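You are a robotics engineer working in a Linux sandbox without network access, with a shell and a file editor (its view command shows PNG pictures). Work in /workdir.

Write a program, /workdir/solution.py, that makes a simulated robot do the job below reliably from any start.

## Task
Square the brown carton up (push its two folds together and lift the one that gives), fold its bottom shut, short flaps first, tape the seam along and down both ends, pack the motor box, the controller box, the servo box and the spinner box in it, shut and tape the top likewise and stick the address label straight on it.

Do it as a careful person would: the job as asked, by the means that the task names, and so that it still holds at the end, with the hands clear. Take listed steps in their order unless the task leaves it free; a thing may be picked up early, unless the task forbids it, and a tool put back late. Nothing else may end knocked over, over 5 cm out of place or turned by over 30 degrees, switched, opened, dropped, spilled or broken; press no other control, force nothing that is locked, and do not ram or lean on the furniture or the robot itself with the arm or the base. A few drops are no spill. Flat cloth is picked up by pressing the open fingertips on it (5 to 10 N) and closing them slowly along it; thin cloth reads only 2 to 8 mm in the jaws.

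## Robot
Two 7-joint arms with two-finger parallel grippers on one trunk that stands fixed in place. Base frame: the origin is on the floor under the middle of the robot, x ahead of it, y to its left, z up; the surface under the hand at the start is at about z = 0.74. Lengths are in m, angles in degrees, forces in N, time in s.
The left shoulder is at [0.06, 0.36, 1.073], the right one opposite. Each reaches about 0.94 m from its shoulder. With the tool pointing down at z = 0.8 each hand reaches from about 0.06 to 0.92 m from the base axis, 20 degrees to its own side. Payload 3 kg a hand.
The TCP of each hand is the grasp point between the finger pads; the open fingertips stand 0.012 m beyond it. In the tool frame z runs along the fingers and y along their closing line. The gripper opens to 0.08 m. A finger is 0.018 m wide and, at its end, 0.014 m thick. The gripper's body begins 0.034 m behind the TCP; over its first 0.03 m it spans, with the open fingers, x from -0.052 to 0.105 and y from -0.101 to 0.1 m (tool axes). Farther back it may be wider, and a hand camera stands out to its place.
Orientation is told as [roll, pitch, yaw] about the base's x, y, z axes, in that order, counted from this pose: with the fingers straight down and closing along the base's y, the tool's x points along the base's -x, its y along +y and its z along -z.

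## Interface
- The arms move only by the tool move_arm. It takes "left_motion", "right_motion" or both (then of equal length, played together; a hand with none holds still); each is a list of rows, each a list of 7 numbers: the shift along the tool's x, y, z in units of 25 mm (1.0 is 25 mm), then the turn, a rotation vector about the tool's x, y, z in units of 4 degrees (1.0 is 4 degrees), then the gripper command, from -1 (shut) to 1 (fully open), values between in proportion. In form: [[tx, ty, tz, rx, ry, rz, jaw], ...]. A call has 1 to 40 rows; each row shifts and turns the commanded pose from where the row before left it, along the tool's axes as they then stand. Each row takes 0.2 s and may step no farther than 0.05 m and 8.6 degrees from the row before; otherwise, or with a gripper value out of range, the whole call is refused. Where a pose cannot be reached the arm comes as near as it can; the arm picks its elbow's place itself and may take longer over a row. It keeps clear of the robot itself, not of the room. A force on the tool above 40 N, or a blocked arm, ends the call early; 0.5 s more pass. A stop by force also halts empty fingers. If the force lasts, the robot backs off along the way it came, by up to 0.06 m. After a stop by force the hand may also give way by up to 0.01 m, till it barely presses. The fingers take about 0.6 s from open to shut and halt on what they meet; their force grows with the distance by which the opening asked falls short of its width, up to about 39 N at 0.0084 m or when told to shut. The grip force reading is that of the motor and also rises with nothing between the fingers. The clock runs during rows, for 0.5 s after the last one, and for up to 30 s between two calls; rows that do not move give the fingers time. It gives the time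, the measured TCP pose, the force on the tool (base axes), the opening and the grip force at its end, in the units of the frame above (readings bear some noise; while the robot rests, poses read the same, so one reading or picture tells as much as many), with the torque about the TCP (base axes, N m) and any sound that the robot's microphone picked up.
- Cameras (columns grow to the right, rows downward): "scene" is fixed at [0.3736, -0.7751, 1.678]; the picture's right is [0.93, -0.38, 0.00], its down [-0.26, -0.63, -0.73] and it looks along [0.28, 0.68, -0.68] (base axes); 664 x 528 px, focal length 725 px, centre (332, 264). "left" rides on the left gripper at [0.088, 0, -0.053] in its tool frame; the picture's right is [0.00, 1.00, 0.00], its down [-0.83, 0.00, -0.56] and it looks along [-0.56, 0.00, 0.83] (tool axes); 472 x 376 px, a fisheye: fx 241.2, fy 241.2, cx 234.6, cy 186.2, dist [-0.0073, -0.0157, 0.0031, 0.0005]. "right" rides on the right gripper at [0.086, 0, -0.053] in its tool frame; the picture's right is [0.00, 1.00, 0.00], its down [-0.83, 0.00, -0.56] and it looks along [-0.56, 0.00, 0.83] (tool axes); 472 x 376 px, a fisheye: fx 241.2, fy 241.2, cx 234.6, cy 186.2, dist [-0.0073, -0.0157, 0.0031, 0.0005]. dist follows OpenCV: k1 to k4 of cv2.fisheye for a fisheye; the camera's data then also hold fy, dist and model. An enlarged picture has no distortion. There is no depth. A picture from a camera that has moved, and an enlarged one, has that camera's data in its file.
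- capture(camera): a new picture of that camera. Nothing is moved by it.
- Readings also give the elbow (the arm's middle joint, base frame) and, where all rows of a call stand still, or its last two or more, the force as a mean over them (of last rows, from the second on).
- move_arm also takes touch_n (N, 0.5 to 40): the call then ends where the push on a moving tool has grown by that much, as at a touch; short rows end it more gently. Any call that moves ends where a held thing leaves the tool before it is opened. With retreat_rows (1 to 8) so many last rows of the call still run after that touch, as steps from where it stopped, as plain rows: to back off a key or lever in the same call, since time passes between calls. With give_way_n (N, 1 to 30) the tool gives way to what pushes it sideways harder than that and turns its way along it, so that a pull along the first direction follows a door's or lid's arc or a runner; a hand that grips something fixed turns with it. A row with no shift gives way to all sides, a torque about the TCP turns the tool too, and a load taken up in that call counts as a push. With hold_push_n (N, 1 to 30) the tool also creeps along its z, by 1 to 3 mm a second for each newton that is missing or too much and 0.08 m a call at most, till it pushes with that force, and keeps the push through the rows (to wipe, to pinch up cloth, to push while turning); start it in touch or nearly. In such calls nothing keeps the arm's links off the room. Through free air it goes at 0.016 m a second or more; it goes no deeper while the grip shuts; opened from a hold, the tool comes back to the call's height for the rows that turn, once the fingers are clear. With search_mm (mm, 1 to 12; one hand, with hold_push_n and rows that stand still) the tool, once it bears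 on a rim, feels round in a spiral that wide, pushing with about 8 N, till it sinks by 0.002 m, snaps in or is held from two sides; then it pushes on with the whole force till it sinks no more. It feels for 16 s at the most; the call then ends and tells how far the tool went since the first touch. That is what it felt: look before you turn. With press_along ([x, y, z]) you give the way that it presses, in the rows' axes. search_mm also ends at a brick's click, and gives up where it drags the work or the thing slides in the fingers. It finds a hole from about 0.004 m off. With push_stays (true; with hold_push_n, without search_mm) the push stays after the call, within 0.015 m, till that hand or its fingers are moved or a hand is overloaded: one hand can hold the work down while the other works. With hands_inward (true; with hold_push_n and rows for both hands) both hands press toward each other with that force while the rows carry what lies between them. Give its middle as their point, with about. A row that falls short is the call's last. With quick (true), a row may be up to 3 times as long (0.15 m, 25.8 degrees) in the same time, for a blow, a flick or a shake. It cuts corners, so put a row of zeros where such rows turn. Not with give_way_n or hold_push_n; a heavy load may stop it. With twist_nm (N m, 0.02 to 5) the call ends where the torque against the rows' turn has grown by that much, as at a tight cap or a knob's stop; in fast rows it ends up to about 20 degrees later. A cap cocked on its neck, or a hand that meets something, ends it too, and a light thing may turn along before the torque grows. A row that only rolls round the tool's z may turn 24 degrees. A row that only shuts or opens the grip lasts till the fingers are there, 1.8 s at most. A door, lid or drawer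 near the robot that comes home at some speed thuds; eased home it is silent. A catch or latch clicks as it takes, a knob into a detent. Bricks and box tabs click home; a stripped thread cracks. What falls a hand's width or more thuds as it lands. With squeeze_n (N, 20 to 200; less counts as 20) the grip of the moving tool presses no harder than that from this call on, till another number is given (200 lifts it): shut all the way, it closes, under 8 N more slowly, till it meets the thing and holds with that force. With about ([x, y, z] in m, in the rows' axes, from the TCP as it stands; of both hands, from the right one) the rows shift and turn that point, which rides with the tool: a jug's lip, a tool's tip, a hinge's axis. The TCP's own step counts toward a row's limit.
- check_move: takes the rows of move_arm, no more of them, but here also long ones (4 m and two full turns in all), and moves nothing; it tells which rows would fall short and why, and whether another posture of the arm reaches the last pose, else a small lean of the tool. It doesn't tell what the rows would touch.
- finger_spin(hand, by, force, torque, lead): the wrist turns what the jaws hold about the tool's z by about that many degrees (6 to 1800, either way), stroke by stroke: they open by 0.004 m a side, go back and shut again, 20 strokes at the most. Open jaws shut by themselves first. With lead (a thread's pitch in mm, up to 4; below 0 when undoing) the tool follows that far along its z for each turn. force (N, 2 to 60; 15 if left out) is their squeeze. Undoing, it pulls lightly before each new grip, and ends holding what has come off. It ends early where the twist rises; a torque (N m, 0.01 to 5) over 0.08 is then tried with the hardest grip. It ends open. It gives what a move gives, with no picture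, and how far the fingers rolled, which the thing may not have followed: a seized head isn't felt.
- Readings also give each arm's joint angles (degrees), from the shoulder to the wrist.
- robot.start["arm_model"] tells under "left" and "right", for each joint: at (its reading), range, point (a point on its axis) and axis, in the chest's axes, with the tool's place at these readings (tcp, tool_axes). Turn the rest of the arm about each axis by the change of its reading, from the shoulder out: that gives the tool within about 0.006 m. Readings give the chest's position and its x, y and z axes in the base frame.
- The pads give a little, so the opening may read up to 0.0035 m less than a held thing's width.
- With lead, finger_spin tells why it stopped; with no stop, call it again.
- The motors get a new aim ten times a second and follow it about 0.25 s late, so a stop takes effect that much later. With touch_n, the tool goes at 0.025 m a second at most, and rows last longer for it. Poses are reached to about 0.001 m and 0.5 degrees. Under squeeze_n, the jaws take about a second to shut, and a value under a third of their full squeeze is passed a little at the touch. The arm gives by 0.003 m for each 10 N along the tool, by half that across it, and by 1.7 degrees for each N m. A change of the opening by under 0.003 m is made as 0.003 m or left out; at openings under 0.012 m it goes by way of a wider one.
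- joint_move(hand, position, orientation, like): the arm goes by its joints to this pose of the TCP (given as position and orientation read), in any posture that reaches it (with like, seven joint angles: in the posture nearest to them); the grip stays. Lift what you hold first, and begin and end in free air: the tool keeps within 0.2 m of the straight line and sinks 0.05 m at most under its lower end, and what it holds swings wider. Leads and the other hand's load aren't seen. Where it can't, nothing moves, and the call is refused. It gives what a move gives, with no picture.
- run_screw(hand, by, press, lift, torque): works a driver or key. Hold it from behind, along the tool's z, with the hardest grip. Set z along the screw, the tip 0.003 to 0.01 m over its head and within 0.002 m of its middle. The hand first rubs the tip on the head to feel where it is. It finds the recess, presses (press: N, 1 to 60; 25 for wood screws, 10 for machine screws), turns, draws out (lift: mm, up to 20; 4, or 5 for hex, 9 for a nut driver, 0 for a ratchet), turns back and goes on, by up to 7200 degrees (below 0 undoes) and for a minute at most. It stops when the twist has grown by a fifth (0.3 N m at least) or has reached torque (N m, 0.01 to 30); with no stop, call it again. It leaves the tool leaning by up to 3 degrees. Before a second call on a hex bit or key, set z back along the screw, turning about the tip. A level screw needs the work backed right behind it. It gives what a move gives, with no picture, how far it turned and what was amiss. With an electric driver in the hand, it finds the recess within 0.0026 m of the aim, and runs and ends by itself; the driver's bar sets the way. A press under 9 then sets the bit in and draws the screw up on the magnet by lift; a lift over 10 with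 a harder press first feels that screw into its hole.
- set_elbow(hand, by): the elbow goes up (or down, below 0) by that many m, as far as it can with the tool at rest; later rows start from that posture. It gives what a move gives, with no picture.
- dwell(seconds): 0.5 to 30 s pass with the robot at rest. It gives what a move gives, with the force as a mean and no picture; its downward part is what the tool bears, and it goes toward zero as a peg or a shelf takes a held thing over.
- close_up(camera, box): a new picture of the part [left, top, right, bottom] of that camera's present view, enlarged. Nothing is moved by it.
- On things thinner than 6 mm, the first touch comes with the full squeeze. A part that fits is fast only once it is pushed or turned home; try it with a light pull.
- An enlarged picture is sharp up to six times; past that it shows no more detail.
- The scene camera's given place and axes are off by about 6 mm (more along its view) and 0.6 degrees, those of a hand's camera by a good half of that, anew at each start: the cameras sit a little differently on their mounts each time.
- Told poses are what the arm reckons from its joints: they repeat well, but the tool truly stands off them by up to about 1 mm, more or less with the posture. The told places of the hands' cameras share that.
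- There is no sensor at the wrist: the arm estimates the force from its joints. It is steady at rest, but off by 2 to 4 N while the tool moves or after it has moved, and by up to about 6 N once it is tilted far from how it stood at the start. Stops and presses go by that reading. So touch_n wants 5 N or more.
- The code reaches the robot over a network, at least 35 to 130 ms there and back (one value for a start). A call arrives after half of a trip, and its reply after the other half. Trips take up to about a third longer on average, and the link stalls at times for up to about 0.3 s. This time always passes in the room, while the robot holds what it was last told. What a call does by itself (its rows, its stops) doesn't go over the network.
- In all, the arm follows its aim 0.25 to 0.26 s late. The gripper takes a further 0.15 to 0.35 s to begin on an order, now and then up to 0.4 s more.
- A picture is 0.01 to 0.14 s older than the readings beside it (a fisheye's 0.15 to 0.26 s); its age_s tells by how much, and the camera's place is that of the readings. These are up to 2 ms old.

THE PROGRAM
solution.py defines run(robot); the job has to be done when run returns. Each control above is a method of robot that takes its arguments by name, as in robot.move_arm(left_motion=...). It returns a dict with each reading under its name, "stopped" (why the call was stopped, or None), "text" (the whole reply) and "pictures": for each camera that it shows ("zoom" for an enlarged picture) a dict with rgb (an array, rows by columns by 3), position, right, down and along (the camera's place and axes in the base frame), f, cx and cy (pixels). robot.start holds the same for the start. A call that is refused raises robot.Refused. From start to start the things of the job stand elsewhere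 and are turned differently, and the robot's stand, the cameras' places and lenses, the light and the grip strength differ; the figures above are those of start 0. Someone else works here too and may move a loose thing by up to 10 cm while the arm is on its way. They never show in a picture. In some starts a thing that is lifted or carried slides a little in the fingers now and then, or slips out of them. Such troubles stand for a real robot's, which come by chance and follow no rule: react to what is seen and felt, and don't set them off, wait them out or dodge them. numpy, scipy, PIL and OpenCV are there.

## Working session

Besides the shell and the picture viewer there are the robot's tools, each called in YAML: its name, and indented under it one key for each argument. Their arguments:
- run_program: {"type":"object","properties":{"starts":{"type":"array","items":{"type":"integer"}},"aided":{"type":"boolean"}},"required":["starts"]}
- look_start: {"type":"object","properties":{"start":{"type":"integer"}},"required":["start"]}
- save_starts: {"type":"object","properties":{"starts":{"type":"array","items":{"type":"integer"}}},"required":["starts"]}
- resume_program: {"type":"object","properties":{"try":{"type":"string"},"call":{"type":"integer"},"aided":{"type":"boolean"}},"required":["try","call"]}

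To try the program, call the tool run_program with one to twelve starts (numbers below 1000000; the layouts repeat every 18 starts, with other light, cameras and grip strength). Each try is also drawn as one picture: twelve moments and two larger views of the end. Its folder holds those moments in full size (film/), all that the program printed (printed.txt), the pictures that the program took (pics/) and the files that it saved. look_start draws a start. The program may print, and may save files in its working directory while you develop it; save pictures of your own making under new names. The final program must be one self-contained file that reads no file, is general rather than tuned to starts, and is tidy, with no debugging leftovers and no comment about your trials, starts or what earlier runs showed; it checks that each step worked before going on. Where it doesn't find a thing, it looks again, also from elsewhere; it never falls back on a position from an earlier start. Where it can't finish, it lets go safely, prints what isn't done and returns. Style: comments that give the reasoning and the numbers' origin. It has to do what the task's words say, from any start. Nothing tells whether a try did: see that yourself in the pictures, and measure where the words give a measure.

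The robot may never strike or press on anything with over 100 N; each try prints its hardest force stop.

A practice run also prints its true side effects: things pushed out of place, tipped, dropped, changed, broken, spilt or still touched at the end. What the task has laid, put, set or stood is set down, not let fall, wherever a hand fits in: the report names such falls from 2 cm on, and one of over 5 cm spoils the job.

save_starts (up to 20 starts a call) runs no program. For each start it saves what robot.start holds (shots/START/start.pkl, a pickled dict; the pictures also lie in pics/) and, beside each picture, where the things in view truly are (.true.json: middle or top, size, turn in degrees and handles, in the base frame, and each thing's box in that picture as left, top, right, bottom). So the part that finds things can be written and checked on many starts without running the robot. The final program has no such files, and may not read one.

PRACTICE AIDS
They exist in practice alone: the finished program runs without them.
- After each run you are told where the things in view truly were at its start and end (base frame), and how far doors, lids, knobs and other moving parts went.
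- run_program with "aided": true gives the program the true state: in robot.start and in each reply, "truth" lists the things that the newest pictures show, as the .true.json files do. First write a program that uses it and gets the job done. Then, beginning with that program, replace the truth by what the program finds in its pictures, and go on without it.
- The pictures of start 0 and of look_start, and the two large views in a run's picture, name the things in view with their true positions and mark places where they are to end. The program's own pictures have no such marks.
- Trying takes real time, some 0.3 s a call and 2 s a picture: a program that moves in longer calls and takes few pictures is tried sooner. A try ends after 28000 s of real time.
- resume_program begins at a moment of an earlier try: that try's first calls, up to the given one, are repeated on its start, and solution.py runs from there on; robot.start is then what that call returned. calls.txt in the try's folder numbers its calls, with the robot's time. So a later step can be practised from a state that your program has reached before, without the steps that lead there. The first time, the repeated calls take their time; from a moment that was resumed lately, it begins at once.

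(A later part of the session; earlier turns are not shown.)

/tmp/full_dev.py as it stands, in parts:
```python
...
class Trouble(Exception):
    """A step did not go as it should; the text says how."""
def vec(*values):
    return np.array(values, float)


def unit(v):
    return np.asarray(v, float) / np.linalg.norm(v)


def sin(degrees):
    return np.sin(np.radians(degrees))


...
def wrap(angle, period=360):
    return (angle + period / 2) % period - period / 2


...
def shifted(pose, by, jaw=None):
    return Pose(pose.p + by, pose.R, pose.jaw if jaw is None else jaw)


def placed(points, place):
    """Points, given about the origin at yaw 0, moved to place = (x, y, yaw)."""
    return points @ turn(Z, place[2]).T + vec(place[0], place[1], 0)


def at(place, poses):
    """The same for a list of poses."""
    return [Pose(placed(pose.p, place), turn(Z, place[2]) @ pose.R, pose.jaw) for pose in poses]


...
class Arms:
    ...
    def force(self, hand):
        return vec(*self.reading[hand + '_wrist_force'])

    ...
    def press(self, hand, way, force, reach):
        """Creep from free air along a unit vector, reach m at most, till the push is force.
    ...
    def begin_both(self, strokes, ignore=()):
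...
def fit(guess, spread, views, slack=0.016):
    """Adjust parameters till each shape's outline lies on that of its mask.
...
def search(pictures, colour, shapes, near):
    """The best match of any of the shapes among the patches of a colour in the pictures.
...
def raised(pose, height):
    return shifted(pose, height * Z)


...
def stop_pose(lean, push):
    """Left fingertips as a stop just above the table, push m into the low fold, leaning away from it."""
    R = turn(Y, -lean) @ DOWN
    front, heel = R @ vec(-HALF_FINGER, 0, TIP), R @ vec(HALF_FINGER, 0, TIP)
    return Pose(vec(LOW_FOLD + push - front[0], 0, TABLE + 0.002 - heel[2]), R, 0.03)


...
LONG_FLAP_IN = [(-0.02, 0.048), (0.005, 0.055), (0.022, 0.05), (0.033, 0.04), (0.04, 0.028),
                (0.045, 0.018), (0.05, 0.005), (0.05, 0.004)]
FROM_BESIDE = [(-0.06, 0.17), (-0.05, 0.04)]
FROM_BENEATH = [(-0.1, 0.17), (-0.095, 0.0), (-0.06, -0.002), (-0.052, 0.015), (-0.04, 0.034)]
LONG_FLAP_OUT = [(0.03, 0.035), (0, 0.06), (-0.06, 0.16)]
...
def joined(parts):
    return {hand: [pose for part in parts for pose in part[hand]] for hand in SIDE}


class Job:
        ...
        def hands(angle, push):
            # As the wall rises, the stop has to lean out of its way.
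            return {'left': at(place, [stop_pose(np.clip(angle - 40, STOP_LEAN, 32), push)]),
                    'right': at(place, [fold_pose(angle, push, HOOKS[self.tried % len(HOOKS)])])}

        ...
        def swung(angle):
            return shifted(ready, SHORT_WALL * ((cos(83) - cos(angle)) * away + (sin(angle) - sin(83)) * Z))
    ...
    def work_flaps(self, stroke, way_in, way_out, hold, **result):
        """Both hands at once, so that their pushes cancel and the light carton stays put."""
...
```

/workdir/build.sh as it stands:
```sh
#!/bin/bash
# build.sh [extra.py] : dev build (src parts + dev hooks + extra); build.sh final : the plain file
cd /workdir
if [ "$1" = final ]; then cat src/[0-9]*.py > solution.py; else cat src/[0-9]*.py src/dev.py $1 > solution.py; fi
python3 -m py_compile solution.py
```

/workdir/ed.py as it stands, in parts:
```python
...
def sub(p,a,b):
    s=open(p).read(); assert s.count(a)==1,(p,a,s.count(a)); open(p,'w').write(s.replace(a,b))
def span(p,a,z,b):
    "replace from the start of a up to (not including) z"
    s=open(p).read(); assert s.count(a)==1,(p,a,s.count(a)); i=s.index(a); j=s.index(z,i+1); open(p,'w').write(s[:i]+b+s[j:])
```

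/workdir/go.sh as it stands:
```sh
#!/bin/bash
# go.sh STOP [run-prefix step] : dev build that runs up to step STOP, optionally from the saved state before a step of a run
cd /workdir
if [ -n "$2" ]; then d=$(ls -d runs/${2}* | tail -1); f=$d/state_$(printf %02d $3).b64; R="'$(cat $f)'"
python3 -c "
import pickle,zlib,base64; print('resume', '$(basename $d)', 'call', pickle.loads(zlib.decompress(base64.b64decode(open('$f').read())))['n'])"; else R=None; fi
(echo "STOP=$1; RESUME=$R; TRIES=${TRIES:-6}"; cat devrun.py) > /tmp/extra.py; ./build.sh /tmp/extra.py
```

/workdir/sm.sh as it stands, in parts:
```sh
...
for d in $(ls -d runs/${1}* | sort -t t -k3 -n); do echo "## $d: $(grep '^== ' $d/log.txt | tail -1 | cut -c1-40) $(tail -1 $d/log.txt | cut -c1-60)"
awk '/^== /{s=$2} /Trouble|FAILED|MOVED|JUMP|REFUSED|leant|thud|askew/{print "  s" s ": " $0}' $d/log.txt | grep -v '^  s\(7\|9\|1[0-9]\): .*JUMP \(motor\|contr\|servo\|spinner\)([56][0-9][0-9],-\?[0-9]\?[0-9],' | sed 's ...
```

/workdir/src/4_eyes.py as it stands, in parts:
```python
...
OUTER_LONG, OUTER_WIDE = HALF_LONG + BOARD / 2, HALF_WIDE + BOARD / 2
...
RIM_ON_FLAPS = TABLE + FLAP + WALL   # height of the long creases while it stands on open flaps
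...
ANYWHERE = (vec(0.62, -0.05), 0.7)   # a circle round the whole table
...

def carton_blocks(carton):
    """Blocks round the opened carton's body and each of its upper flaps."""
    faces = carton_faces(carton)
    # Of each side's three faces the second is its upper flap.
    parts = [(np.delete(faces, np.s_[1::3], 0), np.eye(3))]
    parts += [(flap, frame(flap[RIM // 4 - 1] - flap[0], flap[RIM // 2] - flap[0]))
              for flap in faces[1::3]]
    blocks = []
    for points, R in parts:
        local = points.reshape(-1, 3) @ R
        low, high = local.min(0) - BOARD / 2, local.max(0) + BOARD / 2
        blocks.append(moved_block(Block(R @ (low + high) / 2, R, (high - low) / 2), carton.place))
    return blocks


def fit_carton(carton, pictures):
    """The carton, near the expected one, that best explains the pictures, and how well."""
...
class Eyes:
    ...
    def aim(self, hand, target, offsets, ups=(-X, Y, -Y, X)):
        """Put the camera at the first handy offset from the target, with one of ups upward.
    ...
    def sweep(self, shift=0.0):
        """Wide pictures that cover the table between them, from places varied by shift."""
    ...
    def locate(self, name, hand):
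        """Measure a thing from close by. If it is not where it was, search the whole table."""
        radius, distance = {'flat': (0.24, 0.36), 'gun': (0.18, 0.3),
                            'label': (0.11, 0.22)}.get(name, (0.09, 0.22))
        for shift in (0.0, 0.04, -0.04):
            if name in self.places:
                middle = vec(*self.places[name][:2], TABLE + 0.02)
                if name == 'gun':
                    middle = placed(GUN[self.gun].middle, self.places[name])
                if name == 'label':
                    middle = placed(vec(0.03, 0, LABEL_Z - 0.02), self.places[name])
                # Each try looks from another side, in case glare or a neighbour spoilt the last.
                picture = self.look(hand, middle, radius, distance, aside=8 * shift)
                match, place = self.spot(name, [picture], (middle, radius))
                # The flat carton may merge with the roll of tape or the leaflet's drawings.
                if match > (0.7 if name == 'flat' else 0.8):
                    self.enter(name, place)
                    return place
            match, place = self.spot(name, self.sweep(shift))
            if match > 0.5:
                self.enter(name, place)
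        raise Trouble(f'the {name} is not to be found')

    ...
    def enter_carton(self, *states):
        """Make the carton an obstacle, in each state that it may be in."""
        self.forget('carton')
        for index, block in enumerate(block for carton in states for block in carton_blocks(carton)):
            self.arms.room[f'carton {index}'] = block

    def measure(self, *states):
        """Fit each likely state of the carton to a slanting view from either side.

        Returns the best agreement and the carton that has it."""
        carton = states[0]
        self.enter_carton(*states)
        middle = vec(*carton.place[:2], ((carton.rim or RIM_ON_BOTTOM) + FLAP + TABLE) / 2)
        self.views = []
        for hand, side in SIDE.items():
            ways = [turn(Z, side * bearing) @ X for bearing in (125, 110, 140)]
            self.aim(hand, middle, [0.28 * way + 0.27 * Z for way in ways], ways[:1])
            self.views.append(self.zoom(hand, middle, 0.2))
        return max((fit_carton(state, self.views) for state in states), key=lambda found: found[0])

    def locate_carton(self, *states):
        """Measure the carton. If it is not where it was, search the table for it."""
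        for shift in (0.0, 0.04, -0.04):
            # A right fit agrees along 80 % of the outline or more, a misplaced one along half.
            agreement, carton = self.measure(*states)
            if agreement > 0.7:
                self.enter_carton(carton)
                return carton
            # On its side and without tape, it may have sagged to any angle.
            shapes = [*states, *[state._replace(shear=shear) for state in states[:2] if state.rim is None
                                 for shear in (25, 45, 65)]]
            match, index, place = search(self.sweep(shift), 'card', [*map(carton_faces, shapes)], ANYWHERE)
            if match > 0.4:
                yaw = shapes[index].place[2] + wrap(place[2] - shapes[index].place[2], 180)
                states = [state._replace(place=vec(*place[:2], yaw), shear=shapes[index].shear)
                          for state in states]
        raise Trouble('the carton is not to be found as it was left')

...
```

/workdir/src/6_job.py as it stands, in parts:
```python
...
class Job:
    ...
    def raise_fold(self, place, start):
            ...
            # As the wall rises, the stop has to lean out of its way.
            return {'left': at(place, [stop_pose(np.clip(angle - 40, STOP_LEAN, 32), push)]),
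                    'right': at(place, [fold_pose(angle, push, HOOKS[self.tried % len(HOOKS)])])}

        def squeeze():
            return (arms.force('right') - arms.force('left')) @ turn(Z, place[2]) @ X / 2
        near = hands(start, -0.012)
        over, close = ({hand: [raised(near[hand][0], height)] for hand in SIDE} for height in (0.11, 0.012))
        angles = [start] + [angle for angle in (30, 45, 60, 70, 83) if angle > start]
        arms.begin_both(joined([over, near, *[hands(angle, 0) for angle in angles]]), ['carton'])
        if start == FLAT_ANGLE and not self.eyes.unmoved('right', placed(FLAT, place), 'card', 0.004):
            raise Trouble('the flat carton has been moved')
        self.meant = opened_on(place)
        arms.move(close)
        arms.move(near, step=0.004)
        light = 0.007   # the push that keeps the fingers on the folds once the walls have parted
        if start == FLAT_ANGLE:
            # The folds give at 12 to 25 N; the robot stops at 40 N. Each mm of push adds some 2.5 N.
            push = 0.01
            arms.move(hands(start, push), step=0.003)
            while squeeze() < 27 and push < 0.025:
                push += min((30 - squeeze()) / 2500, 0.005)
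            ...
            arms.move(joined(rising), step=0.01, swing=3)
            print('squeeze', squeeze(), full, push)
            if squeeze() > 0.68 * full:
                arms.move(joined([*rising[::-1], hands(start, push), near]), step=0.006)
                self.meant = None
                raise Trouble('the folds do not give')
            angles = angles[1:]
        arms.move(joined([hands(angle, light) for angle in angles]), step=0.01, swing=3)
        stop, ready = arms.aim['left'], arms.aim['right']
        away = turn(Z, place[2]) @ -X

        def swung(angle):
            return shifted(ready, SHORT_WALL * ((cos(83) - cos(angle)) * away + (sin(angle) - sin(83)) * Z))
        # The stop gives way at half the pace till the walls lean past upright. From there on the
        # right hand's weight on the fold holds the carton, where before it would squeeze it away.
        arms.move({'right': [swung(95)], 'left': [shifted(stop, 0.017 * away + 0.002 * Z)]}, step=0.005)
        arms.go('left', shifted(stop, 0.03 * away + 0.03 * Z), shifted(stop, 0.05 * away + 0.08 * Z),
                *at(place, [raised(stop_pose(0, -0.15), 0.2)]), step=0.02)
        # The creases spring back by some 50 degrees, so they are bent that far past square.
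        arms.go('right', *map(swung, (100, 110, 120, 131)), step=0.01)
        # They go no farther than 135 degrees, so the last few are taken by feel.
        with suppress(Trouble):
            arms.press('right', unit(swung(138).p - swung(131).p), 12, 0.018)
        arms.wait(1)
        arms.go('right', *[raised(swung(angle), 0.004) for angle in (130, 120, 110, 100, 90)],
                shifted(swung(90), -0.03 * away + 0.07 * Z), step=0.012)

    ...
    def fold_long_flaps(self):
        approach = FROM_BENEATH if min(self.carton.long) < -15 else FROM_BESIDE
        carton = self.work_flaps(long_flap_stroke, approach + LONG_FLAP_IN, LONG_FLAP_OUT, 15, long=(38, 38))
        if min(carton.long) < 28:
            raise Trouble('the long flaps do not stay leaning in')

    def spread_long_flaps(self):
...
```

View /workdir/v/a.png

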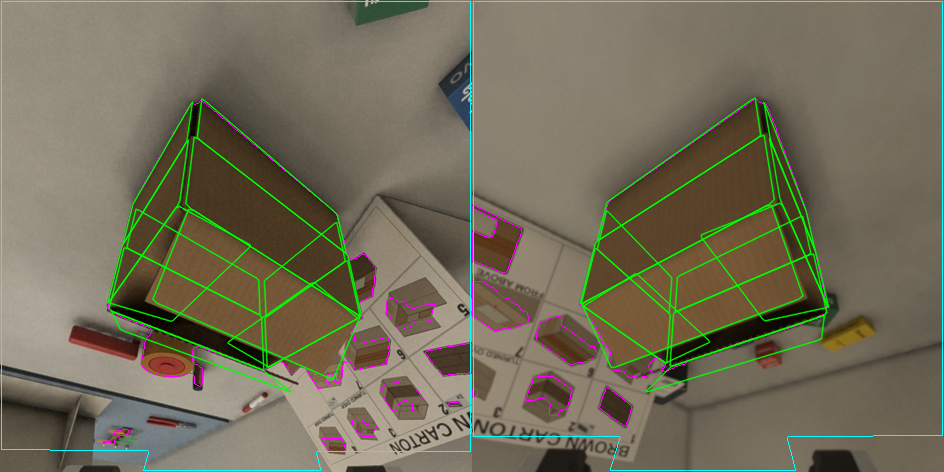

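```bash
cd /workdir && for d in runs/077* runs/081*; do for s in 3 5 8 14 15; do echo -n "$(sed -n "/^== $s /,/^== $((s+1)) /p" $d/log.txt | grep '^carton' | tail -1 | sed 's/\[[^]]*\] sh[-0-9]* //; s/err.*true lw[0-9]*//; s/carton //; s/\. / /g; s/\.\]/]/g; s/, /,/g' | sed -E "s/\[[-0-9]+,[-0-9]+,([-0-9]+,[-0-9]+),[-0-9]+,[-0-9]+,([-0-9]+,[-0-9]+)\]/T(\1|\2)/" | sed -E 's/ \[[ 0-9]*\] +\[/ [/') ; "; done; echo " ${d#runs/}"; done | cut -d';' -f2,3,5,6
```

```text
 0.83 [52 45]  T(54,53|1,-1) ; 0.90 [-74 -75]  T(90,90|-75,-76) ; 0.95 [35 36]  T(90,90|36,36) ;  077_start11
 0.74 [39 52]  T(54,54|0,1) ; 0.85 [-76 -75]  T(90,90|-77,-75) ; 0.91 [36 36]  T(90,90|35,36) ;  077_start12
  ;  ;  ;  077_start13
 0.93 [52 51]  T(54,54|1,0) ; 0.89 [-73 -75]  T(90,90|-75,-76) ; 0.91 [34 35]  T(90,90|36,36) ;  077_start3
 0.83 [52 49]  T(54,54|0,0) ; 0.90 [ 0 -0] [-74 -74]  T(90,90|-76,-75) ; 0.95 [34 35]  T(90,90|36,36) ;  077_start4
 0.83 [51 41]  T(54,54|0,0) ;  ;  ;  077_start9
 0.83 [50 53]  T(53,53|0,0) ; 0.89 [-75 -76]  T(90,90|-76,-76) ; 0.99 [37 35]  T(90,90|36,35) ;  081_start0
 0.84 [51 50]  T(54,54|2,0) ; 0.87 [-0  0] [-74 -72]  T(90,90|-76,-75) ; 0.88 [33 36]  T(90,90|36,37) ;  081_start10
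 0.26 [0 0]  T(54,54|1,1) ;  ;  ;  081_start12
  ;  ;  ;  081_start13
 0.79 [53 43]  T(54,54|1,0) ; 0.84 [-0  0] [-75 -74]  T(91,91|-75,-75) ; 0.88 [35 38]  T(90,90|36,36) ;  081_start14
 0.86 [51 50]  T(54,54|1,0) ; 0.89 [ 0 -0] [-75 -73]  T(90,90|-76,-76) ; 0.90 [33 34]  T(90,90|35,36) ;  081_start15
 0.79 [53 39]  T(54,54|0,0) ; 0.91 [-75 -75]  T(90,90|-75,-75) ; 0.97 [37 37]  T(90,90|36,36) ;  081_start16
 0.72 [38 46]  T(54,53|0,0) ; 0.93 [ 0 -0] [-75 -75]  T(90,90|-76,-76) ; 0.91 [35 36]  T(90,90|36,36) ;  081_start17
 0.85 [51 44]  T(54,54|1,0) ; 0.91 [ 0 -0] [-74 -72]  T(90,90|-76,-75) ; 0.88 [33 36]  T(90,90|36,36) ;  081_start7
 0.90 [53 52]  T(54,54|1,0) ; 0.82 [-0  0] [-75 -76]  T(90,91|-76,-76) ; 0.91 [35 36]  T(90,90|36,36) ;  081_start8
```

```bash
cd /workdir && sed -n 1,75p src/5_strokes.py; sed -n '/^== 1/,/^== 2/p' runs/081_start13/log.txt | grep -B22 -m1 'was blocked' | cut -c1-110 | grep 'j L' | tail -2; for d in runs/077* runs/081*; do echo -n "$(grep -m1 '^wall' $d/log.txt) "; sed -n '/^== 1/,/^== 2/p' $d/log.txt | grep -B12 -m1 '^squeeze' | grep 'j L' | tail -1 | cut -c1-80; done
```

```text
# ======================================================================================
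# Strokes: the hands' poses, each about the middle of the thing that it works on
# ======================================================================================

LOW_FOLD = -0.185     # x of the flat carton's fold that stays on the table
HINGE = 0.04          # x of the crease about which the other fold swings up,
SHORT_WALL = 0.15     # and the length of that swing's arm,
FLAT_ANGLE = 2        # which lies at this angle to begin with
# A push on the flat carton opens it by a lever of only 3 mm, and only if both fingertips meet
# the folds between their two layers. The left one does so at this lean. The right one does so
# one board's thickness down the edge; later attempts try a little lower and higher.
STOP_LEAN, HOOKS = 8, (0.0035, 0.0047, 0.0023)


def raised(pose, height):
    return shifted(pose, height * Z)


def backed(pose, distance):
    return shifted(pose, -distance * pose.R[:, 2])


def fingertips(place, R, jaw):
    """The pose that has the middle between the fingertips at a place."""
    return Pose(place - TIP * R[:, 2], R, jaw)


def stop_pose(lean, push):
    """Left fingertips as a stop just above the table, push m into the low fold, leaning away from it."""
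    R = turn(Y, -lean) @ DOWN
    front, heel = R @ vec(-HALF_FINGER, 0, TIP), R @ vec(HALF_FINGER, 0, TIP)
    return Pose(vec(LOW_FOLD + push - front[0], 0, TABLE + 0.002 - heel[2]), R, 0.03)


def fold_pose(angle, push, hook=HOOKS[0]):
    """The open right hand astride the other fold, with the short wall raised by angle.

    The outer finger leans by 12 degrees, so that its tip bites into the fold's edge. It
    reaches hook m down the edge at first, and 11 mm later."""
    R = turn(Z, 90) @ turn(X, 12) @ DOWN
    fold = vec(HINGE + SHORT_WALL * cos(angle), 0, TABLE + 0.007 + SHORT_WALL * sin(angle))
    depth = np.interp(angle, (3, 40), (hook, 0.011))
    tip = fold - depth * vec(min(sin(12) / cos(12), cos(angle) / sin(angle)), 0, 1)
    return Pose(tip + R @ vec(0, OPEN / 2, -TIP) - push * X, R, OPEN)


def side_pose(hand, middle, half, pitch, jaw, roll=0.0):
    """A hand that points inward along y and down by pitch, its fingers' edge half from middle."""
    up = turn(Y, roll) @ Z
    R = frame(-SIDE[hand] * cos(pitch) * Y - sin(pitch) * up, up)
    return fingertips(middle + SIDE[hand] * (half + HALF_FINGER * abs(sin(pitch))) * Y, R, jaw)


# Rolling the carton between both hands about y: the height of the grip at the start, in the
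# air and at the end, half the width gripped, the opening, and roll and pitch at start and end.
Roll = namedtuple('Roll', 'heights half jaw rolls pitches')
# From lying on a long wall to standing on its top flaps, held by the short walls' middles.
STAND_UP = Roll((TABLE + OUTER_WIDE, 0.905, RIM_ON_FLAPS - WALL / 2 + 0.002), OUTER_LONG, 0.045,
                (0, 90), (22, 22))
# From there onto its taped bottom, held 20 mm toward the open top so that the hands end
# clear of the table. At the end the cameras are uppermost, and allow a pitch of 30 at most.
TURN_OVER = Roll((RIM_ON_FLAPS - WALL / 2 - 0.02, 0.92, TABLE + 0.075), OUTER_WIDE, 0.07,
                 (-180, 0), (38, 30))


def roll_pose(hand, roll, height, share, out):
    """A hand's pose after this share of a roll, out m off the wall."""
    angle, pitch = (np.interp(share, (0, 1), ends) for ends in (roll.rolls, roll.pitches))
    return side_pose(hand, height * Z, roll.half + out, pitch * cos(angle), roll.jaw, angle)


def roll_stroke(hand, roll):
    """The parts of a roll: come down, grip, lift and roll, set down, let go, leave."""
    start, air, end = roll.heights
    squeeze = -0.005   # into each wall: about 10 N, enough to carry the carton by friction
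  [111]j L 523,121,882 F2,2,1 w80 q16,14,10,131,6,38,-21  | 
  [112]j L 418,58,865 F0,0,1 w80 q21,8,18,147,9,19,-53  | 
wall 0.594   [142]j L 448,55,865 F-0,-1,0 w80 q33,11,5,142,14,23,-67  | 
wall 0.542   [102]j L 469,55,865 F1,-0,-0 w80 q32,13,4,138,14,26,-74  | 
wall 0.546   [110]j L 414,56,865 F1,2,1 w80 q22,8,18,148,9,19,-51  | 
wall 0.59   [112]j L 404,78,864 F0,-0,2 w80 q24,5,15,151,14,19,-59  | 
wall 0.544   [106]j L 445,57,866 F1,-1,-0 w80 q36,10,2,142,15,23,-67  | 
wall 0.586   [107]j L 440,59,866 F0,-1,1 w80 q36,10,2,144,15,22,-65  | 
wall 0.54   [127]j L 473,53,866 F-1,1,-1 w80 q36,14,0,137,16,27,-76  | 
wall 0.536   [117]j L 468,134,865 F1,-2,0 w80 q26,8,3,145,17,25,-84  | 
wall 0.542   [86]j L 472,59,865 F1,1,-1 w80 q36,13,-0,138,16,26,-76  | 
wall 0.546   [112]j L 418,58,865 F0,0,1 w80 q21,8,18,147,9,19,-53  | 
wall 0.638   [106]j L 440,59,865 F1,-1,0 w80 q32,10,6,144,14,22,-64  | 
wall 0.542   [90]j L 448,62,865 F0,-1,1 w80 q35,10,2,142,16,23,-67  | 
wall 0.538   [112]j L 439,58,865 F1,0,1 w80 q36,10,3,144,15,22,-65  | 
wall 0.594   [105]j L 434,78,865 F0,-1,1 w80 q31,8,6,147,15,21,-65  | 
wall 0.536   [129]j L 446,36,865 F1,-1,-0 w80 q40,12,0,140,15,24,-65  | 
wall 0.584 
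```

```bash
cd /workdir && sed -n '/^\[124\]/,$p' runs/081_start13/log.txt | grep -v '^  \[[0-9]*\][jdm].*| $' | cut -c1-190 | sed 's/; the commanded pose[^|]*//' | head -60
```

```text
[124]m R 440,-130,987 F-1,-2,-2 w80  the left forearm leant on something, up to 12 N | lt=1 lw=42 servo(523,133,755,y-20,t0)
[125]m L 403,167,924 F-0,1,1 w30 q-104,19,127,159,-18,30,-44 STOP stopped in row 2 (left hand): the arm was blocked (forearm on something outside)
  [131]j R 426,-203,1040 F-0,-0,1 w80 q30,-27,-13,153,16,50,-20  | C=429,-24,742,y-86,t0
carton 0.28 [  0.43   -0.053 -85.837] sh2 [0. 0.] [ 0. -0.] err -3.2,26.8,0.2 true lw42 [0, 0, 0, 0, 0, 1, 0, 0]
carton 0.27 [ 0.427 -0.128  4.649] sh1 [ 0. -0.] [0. 0.] err -6.4,-48.8,-89.4 true lw42 [0, 0, 0, 0, 0, 1, 0, 0]
carton 0.24 [ 0.397 -0.125  4.385] sh47 [-0. -0.] [-0.  0.] err -35.7,-46.0,-89.6 true lw42 [0, 0, 0, 0, 0, 1, 0, 0]
spot flat 0.79 [ 0.4   -0.094 93.469] err -34.0,4.7,179.5
  [185]j R 400,-95,853 F0,-3,2 w80 q11,6,26,151,-7,24,-140  | lw=38 C=428,-22,742,y-86,t0
MOVED? right card
spot flat 0.81 [ 0.416 -0.111 93.364] err -17.1,-14.0,179.4
MOVED? right card
spot flat 0.82 [ 0.41  -0.104 93.375] err -22.9,-6.9,179.4
  [215]m R 410,-104,784 F0,-2,2 w80  | lw=9 C=433,-4,742,y-89,t0 servo(524,141,755,y-13,t0)
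  [216]m R 410,-104,767 F1,0,2 w80  | lw=3
  [217]m R 410,-104,765 F0,-0,4 w80  | lw=2
  [219]m R 417,-120,765 F3,4,10 w80  | C=520,-123,742,y-168,t0
  [220]m R 442,-150,765 F-5,-3,12 w80  | C=464,-251,742,y118,t0
  [221]m R 441,-151,765 F-0,-3,13 w80  | C=432,-255,742,y103,t0
  [222]m R 440,-150,853 F-0,-2,0 w80  | lw=6 C=431,-255,742,y103,t0
  [224]j R 469,-170,1046 F1,-1,-0 w80 q24,-9,-2,131,8,69,18  | lt=0
spot flat 0.95 [  0.411  -0.182 104.115] err -3.6,0.2,1.1
  [233]m R 410,-182,766 F1,-2,2 w80  | lw=2
  [235]m R 410,-182,764 F-1,-4,12 w80  | C=432,-255,742,y103,t0
  [236]m R 418,-171,765 F-4,2,9 w80  | C=490,-172,742,y172,t0
  [237]m R 436,-144,765 F4,0,9 w80  | C=459,-78,742,y-114,t0
  [238]m R 439,-150,765 F-0,-7,11 w80  | C=451,-80,742,y-104,t0
  [239]m R 438,-150,853 F2,-1,1 w80  | lw=6
spot flat 0.96 [   0.429   -0.155 -104.899] err -3.4,-2.1,-0.9
  [250]m R 430,-155,766 F0,-1,1 w80  | lw=3 C=450,-80,742,y-104,t0
  [251]m R 430,-155,765 F-2,-2,4 w80  | lw=2
  [252]m R 430,-155,765 F-2,-1,9 w80  | C=451,-80,742,y-104,t0
  [253]m R 441,-151,765 F0,-5,10 w80  | C=439,-76,742,y-87,t0
  [254]m R 439,-150,853 F2,0,-1 w80  | lw=6
spot flat 0.96 [  0.439  -0.153 -88.201] err -3.4,-2.3,-1.2
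  [263]m R 440,-154,766 F-0,-1,2 w80  | lw=2
  [266]m R 442,-150,765 F0,-5,9 w80  | C=436,-74,742,y-84,t0
  [267]m R 440,-150,853 F1,-1,-1 w80  | lw=6
spot flat 0.96 [  0.441  -0.152 -85.069] err -2.7,-3.4,-1.1
Trouble: the flat carton does not follow the hand.
spot flat 0.96 [  0.441  -0.151 -85.147] err -2.7,-2.7,-1.1
  [282]m L 425,40,755 F-1,19,5 w30 R 454,-300,770 F1,-19,2 w80  | lw=7 C=437,-80,742,y-85,t0
  [284]m L 425,40,755 F0,10,-0 w30 R 453,-284,825 F0,-10,2 w80  | lw=29 C=437,-81,742,y-85,t0
squeeze 9.515762942190008 30.838570981198373 0.014358625541742942
  [285]m L 425,40,757 F1,5,-0 w30 R 441,-167,904 F1,-6,1 w80  | lw=94 C=438,-96,745,y-85,t1
  [286]m L 424,57,759 F0,4,-2 w30 R 439,-135,904 F-0,-5,1 w80  | lw=106 C=438,-93,749,y-85,t2
[287]m L 411,187,947 F-1,1,-1 w30 q-110,22,133,156,-23,41,-42 STOP stopped in row 13 (left hand): the arm was blocked (forearm on something outside)
Trouble: stopped in row 13 (left hand): the arm was blocked (forearm on something outside)
[288]m R 439,-136,978 F-1,-1,-1 w80  the left forearm leant on something, up to 10 N | lw=44
[289]m L 410,186,952 F0,0,0 w30 q-115,21,139,156,-20,42,-44 STOP stopped in row 2 (left hand): the arm was blocked (forearm on something outside)
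carton 0.30 [  0.435  -0.08  -86.512] sh7 [0. 0.] [ 0. -0.] err -0.9,-19.7,-0.5 true lw44 [0, 0, 0, 0, 0, 0, 0, 0]
carton 0.22 [  0.435  -0.096 -86.19 ] sh7 [ 0. -0.] [ 0. -0.] err -0.1,-35.8,-0.2 true lw44 [0, 0, 0, 0, 0, 0, 0, 0]
carton 0.80 [  0.434  -0.062 -86.133] sh44 [-0. -0.] [-0. -0.] err -1.1,-2.4,-0.1 true lw44 [0, 0, 0, 0, 0, 0, 0, 0]
== 2 stand it up (after call 332, t=486.9, real 272)
  [341]m L 423,109,757 F0,4,0 w30 R 436,-97,906 F1,-6,2 w80  | lw=93 C=433,-30,744,y-86,t1
  [342]m L 422,127,759 F0,4,-1 w30 R 434,-66,906 F-1,-7,0 w80  | lw=106 C=433,-30,750,y-87,t1
[343]m L 413,260,954 F2,2,-0 w30  | lw=80 C=434,35,743,y-89,t0 JUMP servo(525,181,755,y1,t0) spinner(567,224,760,y36,t0)
[344]m R 433,7,899 F-1,-4,1 w80 q32,9,12,139,18,24,25 STOP stopped in row 11 (right hand): the force on the tool passed its limit at 48 N (the readings are from after the stop); the commande
Trouble: stopped in row 11 (right hand): the force on the tool passed its limit at 48 N (the readings are from after the stop)
  [345]m R 432,5,981 F-0,-2,-1 w80  | lw=48 C=432,119,742,y-91,t0 servo(526,262,755,y0,t0)
carton 0.22 [  0.437  -0.054 -87.265] sh44 [-0. -0.] [-0. -0.] err 5.8,-122.5,3.7 true lw48 [0, 0, 0, 0, 0, 0, 0, 0]
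```

```bash
cd /workdir && for d in runs/081_start{0,7,8,10,14,15,17}; do echo $d; sed -n '/^== 1/,/^== 2/p' $d/log.txt | grep -B1 -A7 -m1 '^squeeze' | grep -v '\]d' | sed 's/ w[0-9]* / /g; s/^ *\[[0-9]*\]m//' | cut -c1-100; done 2>/dev/null | head -64
```

```text
runs/081_start0
 L 472,40,754 F2,14,1 R 423,-286,826 F-2,-14,5  | lw=25
squeeze 14.24348700775423 27.952394874993125 0.014526349697075757
 L 473,42,757 F-0,10,-2 R 440,-168,912 F-3,-8,19  | lw=87 C=454,-81,747,y-99,t3
 L 474,57,758 F-2,7,-2 R 445,-136,912 F-1,-4,18  | lw=100 C=454,-82,748,y-99,t3
 L 494,188,954 F-2,1,0  | lw=97 C=454,-82,742,y-99,t0
 R 458,-51,869 F0,-2,2  | lw=131 C=456,-63,742,y-99,t0
 R 458,-49,867 F1,-0,2  | lw=132
 R 458,-47,865 F-2,-1,2  | lw=133
 R 459,-45,863 F-2,0,0  | lw=134 C=456,-62,742,y-99,t0
runs/081_start7
 L 446,22,755 F1,14,3 R 438,-307,825 F-0,-18,4  | lw=24
squeeze 15.811622014381175 30.06034495964288 0.014376112219271632
 L 446,25,757 F-0,12,-0 R 441,-187,912 F-0,-10,22  | lw=86
 L 446,40,759 F-0,7,-1 R 442,-154,912 F-1,-6,23  | lw=100
 L 447,172,954 F2,-1,-1  | lw=98
 R 443,-69,868 F-1,-3,3  | lw=129
 R 443,-67,867 F-1,-3,2  | lw=130
 R 443,-64,864 F-1,-3,2  | lw=131
 R 443,-62,862 F-0,-3,2  | lw=132
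runs/081_start8
 L 442,124,755 F1,14,0 R 408,-205,826 F-1,-16,5  | lw=25 C=429,3,742,y-96,t0
squeeze 15.264612038195759 29.619887352403968 0.013850225369107242
 L 444,126,757 F2,12,0 R 420,-86,912 F0,-8,20  | lw=87 C=429,1,746,y-96,t3
 L 444,141,759 F2,4,-2 R 423,-54,912 F1,-4,18  | lw=100 C=428,1,748,y-96,t3
 L 458,272,954 F-0,-0,0  | lw=98 C=428,1,742,y-96,t0
 R 431,31,868 F0,-2,2  | lw=134 C=428,8,742,y-96,t0
 R 431,34,866 F-0,-2,2  | lw=135 C=429,9,742,y-96,t0
 R 432,36,866 F-1,-3,5  | C=429,11,742,y-96,t0
 R 432,38,866 F-2,-5,10  | C=429,13,742,y-96,t0
runs/081_start10
 L 468,122,755 F3,16,2 R 425,-205,825 F-3,-16,6  | lw=24
squeeze 16.118587049603136 30.485699551535053 0.015
 L 468,125,757 F1,14,-0 R 440,-87,912 F-3,-9,22  | lw=86
 L 471,139,759 F1,7,-1 R 444,-54,912 F-0,-3,21  | lw=100
 L 486,270,955 F1,-1,0  | lw=98
 R 453,31,869 F-1,0,3  | lw=135
 R 454,33,869 F-1,-4,8  | 
 R 455,34,869 F-3,-3,10  | 
 R 455,34,868 F-2,-3,13  | 
runs/081_start14
 L 440,45,754 F-0,12,2 R 444,-284,825 F1,-17,4  | lw=25
squeeze 14.557655967064134 28.120424125335877 0.013899886271458781
 L 440,48,757 F-1,11,-0 R 444,-165,911 F-2,-10,23  | lw=86
 L 440,63,759 F0,5,-0 R 443,-132,912 F0,-5,20  | lw=100
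 L 437,194,954 F0,0,-1  | lw=97
 R 441,-46,868 F-0,-3,1  | lw=133
 R 441,-44,866 F-1,-3,-0  | lw=134
 R 441,-42,865 F1,-3,0  | lw=135
 R 441,-41,864 F0,-5,9  | 
runs/081_start15
 L 448,48,755 F-2,14,4 R 447,-280,826 F1,-18,4  | lw=25 C=448,-72,742,y-90,t0
squeeze 16.24173393451305 28.994969702446685 0.016400340772178727
 L 450,51,757 F1,13,-1 R 447,-160,912 F-0,-10,19  | lw=87 C=448,-74,746,y-90,t2
 L 450,66,759 F2,6,0 R 448,-127,912 F0,-5,20  | lw=101 C=448,-75,748,y-90,t3
 L 449,199,954 F1,0,-0  | lw=99 C=448,-75,742,y-90,t0
 R 447,-42,872 F2,-6,8  | lw=135 C=447,-74,742,y-90,t0
 R 447,-41,871 F-2,-8,14  | C=447,-73,742,y-90,t0
 R 447,-39,871 F-1,-9,17  | C=447,-72,742,y-90,t0
 R 447,-39,871 F0,-8,16  | C=447,-71,742,y-90,t0
runs/081_start17
 L 435,65,755 F-0,13,4 R 446,-264,826 F-1,-17,7  | lw=25
squeeze 14.92071989928747 30.194393885545214 0.015
 L 436,67,756 F-1,13,1 R 442,-145,912 F0,-7,16  | lw=86 C=440,-57,746,y-88,t2
```

```bash
cd /workdir && cat ed.py && python3 - <<'EOF'
from ed import *
sub(J,"""        angles = [start] + [angle for angle in (30, 45, 60, 70, 83) if angle > start]
        arms.begin_both(joined([over, near, *[hands(angle, 0) for angle in angles]]), ['carton'])
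""","""        angles = [start] + [angle for angle in (30, 45, 60, 70, 83) if angle > start]
        # The stop leaves away from its shoulder too; nearer to that, the elbow swings far out.
        gone = at(place, [shifted(stop_pose(0, -0.14), vec(0, 0.11, 0.2))])
        arms.begin_both(joined([over, near, *[hands(angle, 0) for angle in angles],
                                {**hands(83, 0), 'left': gone}]), ['carton'])
""")
sub(J,"""        stop, ready = arms.aim['left'], arms.aim['right']
""","""        # Should the outer fingertip have slid off the fold, the inner one is set on the top.
        arms.press('right', -Z, 16 - arms.force('right')[2], 0.02)
        stop, ready = arms.aim['left'], arms.aim['right']
""")
sub(J,"""                *at(place, [raised(stop_pose(0, -0.15), 0.2)]), step=0.02)""","""                *gone, step=0.02)""")
sub(J,"(100, 110, 120, 131)","(100, 110, 120, 127)")
sub(J,"unit(swung(138).p - swung(131).p), 12, 0.018)","unit(swung(138).p - swung(127).p), 12, 0.028)")
sub(J,"""        approach = FROM_BENEATH if min(self.carton.long) < -15 else FROM_BESIDE
        carton = self.work_flaps(long_flap_stroke, approach + LONG_FLAP_IN, LONG_FLAP_OUT, 15, long=(38, 38))
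""","""        approach = FROM_BENEATH if min(self.carton.long) < -15 else FROM_BESIDE
        # They spring back to 54 degrees, or to 36 if they have been spread before.
        lean = 54 if self.carton.rim == RIM_ON_FLAPS else 36
        carton = self.work_flaps(long_flap_stroke, approach + LONG_FLAP_IN, LONG_FLAP_OUT, 15, long=(lean, lean))
""")
sub(E,"""        return max((fit_carton(state, self.views) for state in states), key=lambda found: found[0])
""","""
        def best(guesses):
            return max((fit_carton(guess, self.views) for guess in guesses), key=lambda found: found[0])
        agreement, carton = best(states)
        if agreement > 0.8 or carton.rim is None:
            return agreement, carton
        # A long flap that stands far off its expected angle escapes the fit.
        return best(carton._replace(long=np.add(carton.long, change))
                    for change in ((0, 0), *product((-16, 16), repeat=2)))
""")
span(E,"""        for shift in (0.0, 0.04, -0.04):
            # A right fit""","""        raise Trouble('the carton is not to be found as""","""        for shift in (0.0, 0.04, -0.04):
            # On its side and without tape, it may have sagged to any angle.
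            shapes = [*states, *[sagged(state, shear) for state in states[:1] if state.rim is None
                                 for shear in (25, 45, 62)]]
            # A right fit agrees along 80 % of the outline or more, a misplaced one along half.
            agreement, carton = self.measure(*shapes)
            if agreement > 0.7:
                self.enter_carton(carton)
                return carton
            match, index, place = search(self.sweep(shift), 'card', [*map(carton_faces, shapes)], ANYWHERE)
            if match > 0.4:
                yaw = shapes[index].place[2] + wrap(place[2] - shapes[index].place[2], 180)
                states = [state._replace(place=vec(*place[:2], yaw), shear=shapes[index].shear)
                          for state in states]
""")
sub(E,"""def carton_blocks(carton):""","""def sagged(carton, shear):
    \"\"\"The lying carton with its short walls at another angle, on the same lower wall.\"\"\"
    middle = placed(OUTER_WIDE * (sin(shear) - sin(carton.shear)) * X, carton.place)
    return carton._replace(place=vec(*middle[:2], carton.place[2]), shear=shear)


def carton_blocks(carton):""")
EOF
sed -n '/def locate_carton/,/def seam_shows/p' src/4_eyes.py; ./go.sh 2 081_start13 1
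```

```text
A,S,E,K,J=['/workdir/src/'+n for n in ('2_arms.py','3_sight.py','4_eyes.py','5_strokes.py','6_job.py')]
G='/workdir/src/1_geometry.py'
def sub(p,a,b):
    s=open(p).read(); assert s.count(a)==1,(p,a,s.count(a)); open(p,'w').write(s.replace(a,b))
def span(p,a,z,b):
    "replace from the start of a up to (not including) z"
    s=open(p).read(); assert s.count(a)==1,(p,a,s.count(a)); i=s.index(a); j=s.index(z,i+1); open(p,'w').write(s[:i]+b+s[j:])
    def locate_carton(self, *states):
        """Measure the carton. If it is not where it was, search the table for it."""
        for shift in (0.0, 0.04, -0.04):
            # On its side and without tape, it may have sagged to any angle.
            shapes = [*states, *[sagged(state, shear) for state in states[:1] if state.rim is None
                                 for shear in (25, 45, 62)]]
            # A right fit agrees along 80 % of the outline or more, a misplaced one along half.
            agreement, carton = self.measure(*shapes)
            if agreement > 0.7:
                self.enter_carton(carton)
                return carton
            match, index, place = search(self.sweep(shift), 'card', [*map(carton_faces, shapes)], ANYWHERE)
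            if match > 0.4:
                yaw = shapes[index].place[2] + wrap(place[2] - shapes[index].place[2], 180)
                states = [state._replace(place=vec(*place[:2], yaw), shear=shapes[index].shear)
                          for state in states]
        raise Trouble('the carton is not to be found as it was left')

    def seam_shows(self, carton):
resume 081_start13 call 77
```

```bash
cd /workdir && python3 - <<'EOF'
from ed import *
sub(E,"""            shapes = [*states, *[sagged(state, shear) for state in states[:1] if state.rim is None
                                 for shear in (25, 45, 62)]]
""","""            lying = [state for state in states if state.rim is None][:1]
            shapes = [*states, *[sagged(state, shear) for state in lying for shear in (25, 45, 62)]]
""")
EOF
./go.sh 2 081_start13 1; cp solution.py /tmp/s1.py; ./go.sh 2 081_start13 2; cp solution.py /tmp/s2.py; cp /tmp/s1.py solution.py
```

```text
resume 081_start13 call 77
resume 081_start13 call 332
```

resume_program:
  try: "081_start13"
  call: 77
  aided: true

```text
start 13: the program ran to its end; ended at 239 s after 84 calls; force stops 0; side effects: none; picture: runs/082_start13/film.png
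truly, at the start (base frame, m): brown carton middle [0.707, -0.029, 0.742], turned -98.0 degrees; motor box middle [0.718, 0.164, 0.759], turned -77.0 degrees; brown carton inside top [0.666, -0.023, 0.818], turned -98.0 degrees; controller box middle [0.767, 0.252, 0.752], turned 82.0 degrees; servo box middle [0.524, 0.128, 0.755], turned -22.0 degrees; spinner box middle [0.565, 0.222, 0.76], turned 37.0 degrees; address label middle [0.919, 0.304, 0.815], turned -96.0 degrees; brown carton back bottom flap middle [0.6, -0.165, 0.751], turned to 0.0 degrees (shut 90.0, open 0.0); brown carton right bottom flap middle [0.599, -0.2, 0.744], turned to -0.0 degrees (shut 90.0, open 0.0); brown carton back wall middle [0.686, -0.177, 0.751], turned to 178.0 degrees (shut 90.0, open 0.0); brown carton front bottom flap middle [0.622, -0.016, 0.742], turned to 0.0 degrees (shut 90.0, open 0.0); brown carton right wall middle [0.681, -0.212, 0.744], turned to 2.0 degrees (shut 90.0, open 0.0); brown carton left bottom flap middle [0.631, 0.018, 0.748], turned to 0.0 degrees (shut 90.0, open 0.0); brown carton left wall middle [0.712, 0.006, 0.748], turned to 2.0 degrees (shut 90.0, open 0.0); brown carton back top flap middle [0.771, -0.19, 0.751], turned to 0.0 degrees (shut 90.0, open 0.0); brown carton right top flap middle [0.762, -0.224, 0.744], turned to -0.0 degrees (shut 90.0, open 0.0)
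truly, at the end (base frame, m): brown carton middle [0.36, -0.09, 0.864], turned -83.0 degrees; motor box middle [0.718, 0.164, 0.759], turned -77.0 degrees; brown carton inside top [0.436, -0.08, 0.906], turned -83.0 degrees; controller box middle [0.767, 0.252, 0.752], turned 82.0 degrees; servo box middle [0.524, 0.128, 0.755], turned -22.0 degrees; spinner box middle [0.565, 0.222, 0.76], turned 37.0 degrees; address label middle [0.919, 0.304, 0.815], turned -96.0 degrees; brown carton left bottom flap middle [0.422, 0.03, 0.946], turned to 0.0 degrees (shut 90.0, open 0.0); brown carton right bottom flap middle [0.45, -0.192, 0.946], turned to 0.0 degrees (shut 90.0, open 0.0); brown carton front bottom flap middle [0.36, -0.09, 0.95], turned to 0.1 degrees (shut 90.0, open 0.0); brown carton left wall middle [0.422, 0.03, 0.864], turned to 89.3 degrees (shut 90.0, open 0.0); brown carton back bottom flap middle [0.512, -0.072, 0.95], turned to 0.0 degrees (shut 90.0, open 0.0); brown carton right wall middle [0.45, -0.192, 0.864], turned to 89.3 degrees (shut 90.0, open 0.0); brown carton back wall middle [0.512, -0.072, 0.864], turned to 90.7 degrees (shut 90.0, open 0.0); brown carton left top flap middle [0.422, 0.03, 0.782], turned to 0.0 degrees (shut 90.0, open 0.0); brown carton right top flap middle [0.45, -0.192, 0.782], turned to -0.0 degrees (shut 90.0, open 0.0)
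truly, parts that move: brown carton back bottom flap turns from 90 (shut) to 0 (open) degrees: 0 at the start, 0 to 0 on the way, 0 at the end; brown carton right bottom flap turns from 90 (shut) to 0 (open) degrees: -0 at the start, -0 to -0 on the way, 0 at the end; brown carton back wall turns from 90 (shut) to 0 (open) degrees: 178 at the start, 45 to 178 on the way, 90.7 at the end; brown carton front bottom flap turns from 90 (shut) to 0 (open) degrees: 0 at the start, 0 to 0.1 on the way, 0.1 at the end; brown carton right wall turns from 90 (shut) to 0 (open) degrees: 2 at the start, 2 to 135 on the way, 89.3 at the end; brown carton left bottom flap turns from 90 (shut) to 0 (open) degrees: 0 at the start, 0 to 0 on the way, 0 at the end; brown carton left wall turns from 90 (shut) to 0 (open) degrees: 2 at the start, 2 to 135 on the way, 89.3 at the end; brown carton back top flap turns from 90 (shut) to 0 (open) degrees: 0 at the start, 0 to 0 on the way, 0 at the end
```

```bash
cd /workdir && cp /tmp/s2.py solution.py
```

```text
(no output)
```

resume_program:
  try: "081_start13"
  call: 332
  aided: true

```text
start 13: the program ran to its end; ended at 584 s after 60 calls; force stops 0; side effects: none; picture: runs/083_start13/film.png
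truly, at the start (base frame, m): brown carton middle [0.707, -0.029, 0.742], turned -98.0 degrees; motor box middle [0.718, 0.164, 0.759], turned -77.0 degrees; brown carton inside top [0.666, -0.023, 0.818], turned -98.0 degrees; controller box middle [0.767, 0.252, 0.752], turned 82.0 degrees; servo box middle [0.524, 0.128, 0.755], turned -22.0 degrees; spinner box middle [0.565, 0.222, 0.76], turned 37.0 degrees; address label middle [0.919, 0.304, 0.815], turned -96.0 degrees; brown carton back bottom flap middle [0.6, -0.165, 0.751], turned to 0.0 degrees (shut 90.0, open 0.0); brown carton right bottom flap middle [0.599, -0.2, 0.744], turned to -0.0 degrees (shut 90.0, open 0.0); brown carton back wall middle [0.686, -0.177, 0.751], turned to 178.0 degrees (shut 90.0, open 0.0); brown carton front bottom flap middle [0.622, -0.016, 0.742], turned to 0.0 degrees (shut 90.0, open 0.0); brown carton right wall middle [0.681, -0.212, 0.744], turned to 2.0 degrees (shut 90.0, open 0.0); brown carton left bottom flap middle [0.631, 0.018, 0.748], turned to 0.0 degrees (shut 90.0, open 0.0); brown carton left wall middle [0.712, 0.006, 0.748], turned to 2.0 degrees (shut 90.0, open 0.0); brown carton back top flap middle [0.771, -0.19, 0.751], turned to 0.0 degrees (shut 90.0, open 0.0); brown carton right top flap middle [0.762, -0.224, 0.744], turned to -0.0 degrees (shut 90.0, open 0.0)
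truly, at the end (base frame, m): brown carton middle [0.357, 0.006, 0.864], turned -88.0 degrees; motor box middle [0.718, 0.164, 0.759], turned -77.0 degrees; brown carton inside top [0.434, 0.009, 0.906], turned -88.0 degrees; controller box middle [0.767, 0.252, 0.752], turned 82.0 degrees; servo box middle [0.523, 0.178, 0.755], turned -1.0 degrees; spinner box middle [0.566, 0.222, 0.76], turned 37.0 degrees; address label middle [0.919, 0.304, 0.815], turned -96.0 degrees; brown carton left bottom flap middle [0.431, 0.12, 0.946], turned to 0.0 degrees (shut 90.0, open 0.0); brown carton right bottom flap middle [0.437, -0.103, 0.946], turned to 0.0 degrees (shut 90.0, open 0.0); brown carton front bottom flap middle [0.357, 0.006, 0.95], turned to 0.3 degrees (shut 90.0, open 0.0); brown carton left wall middle [0.431, 0.12, 0.864], turned to 89.8 degrees (shut 90.0, open 0.0); brown carton right wall middle [0.437, -0.103, 0.864], turned to 89.8 degrees (shut 90.0, open 0.0); brown carton back bottom flap middle [0.511, 0.011, 0.95], turned to 0.0 degrees (shut 90.0, open 0.0); brown carton back wall middle [0.511, 0.011, 0.864], turned to 90.2 degrees (shut 90.0, open 0.0); brown carton left top flap middle [0.431, 0.119, 0.782], turned to 1.3 degrees (shut 90.0, open 0.0); brown carton right top flap middle [0.437, -0.103, 0.782], turned to -0.0 degrees (shut 90.0, open 0.0)
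truly, parts that move: brown carton back bottom flap turns from 90 (shut) to 0 (open) degrees: 0 at the start, 0 to 0 on the way, 0 at the end; brown carton right bottom flap turns from 90 (shut) to 0 (open) degrees: -0 at the start, -0 to -0 on the way, 0 at the end; brown carton back wall turns from 90 (shut) to 0 (open) degrees: 178 at the start, 45 to 178 on the way, 90.2 at the end; brown carton front bottom flap turns from 90 (shut) to 0 (open) degrees: 0 at the start, 0 to 0.3 on the way, 0.3 at the end; brown carton right wall turns from 90 (shut) to 0 (open) degrees: 2 at the start, 2 to 135 on the way, 89.8 at the end; brown carton left bottom flap turns from 90 (shut) to 0 (open) degrees: 0 at the start, 0 to 0 on the way, 0 at the end; brown carton left wall turns from 90 (shut) to 0 (open) degrees: 2 at the start, 2 to 135 on the way, 89.8 at the end; brown carton back top flap turns from 90 (shut) to 0 (open) degrees: 0 at the start, 0 to 0.1 on the way, 0.1 at the end
```

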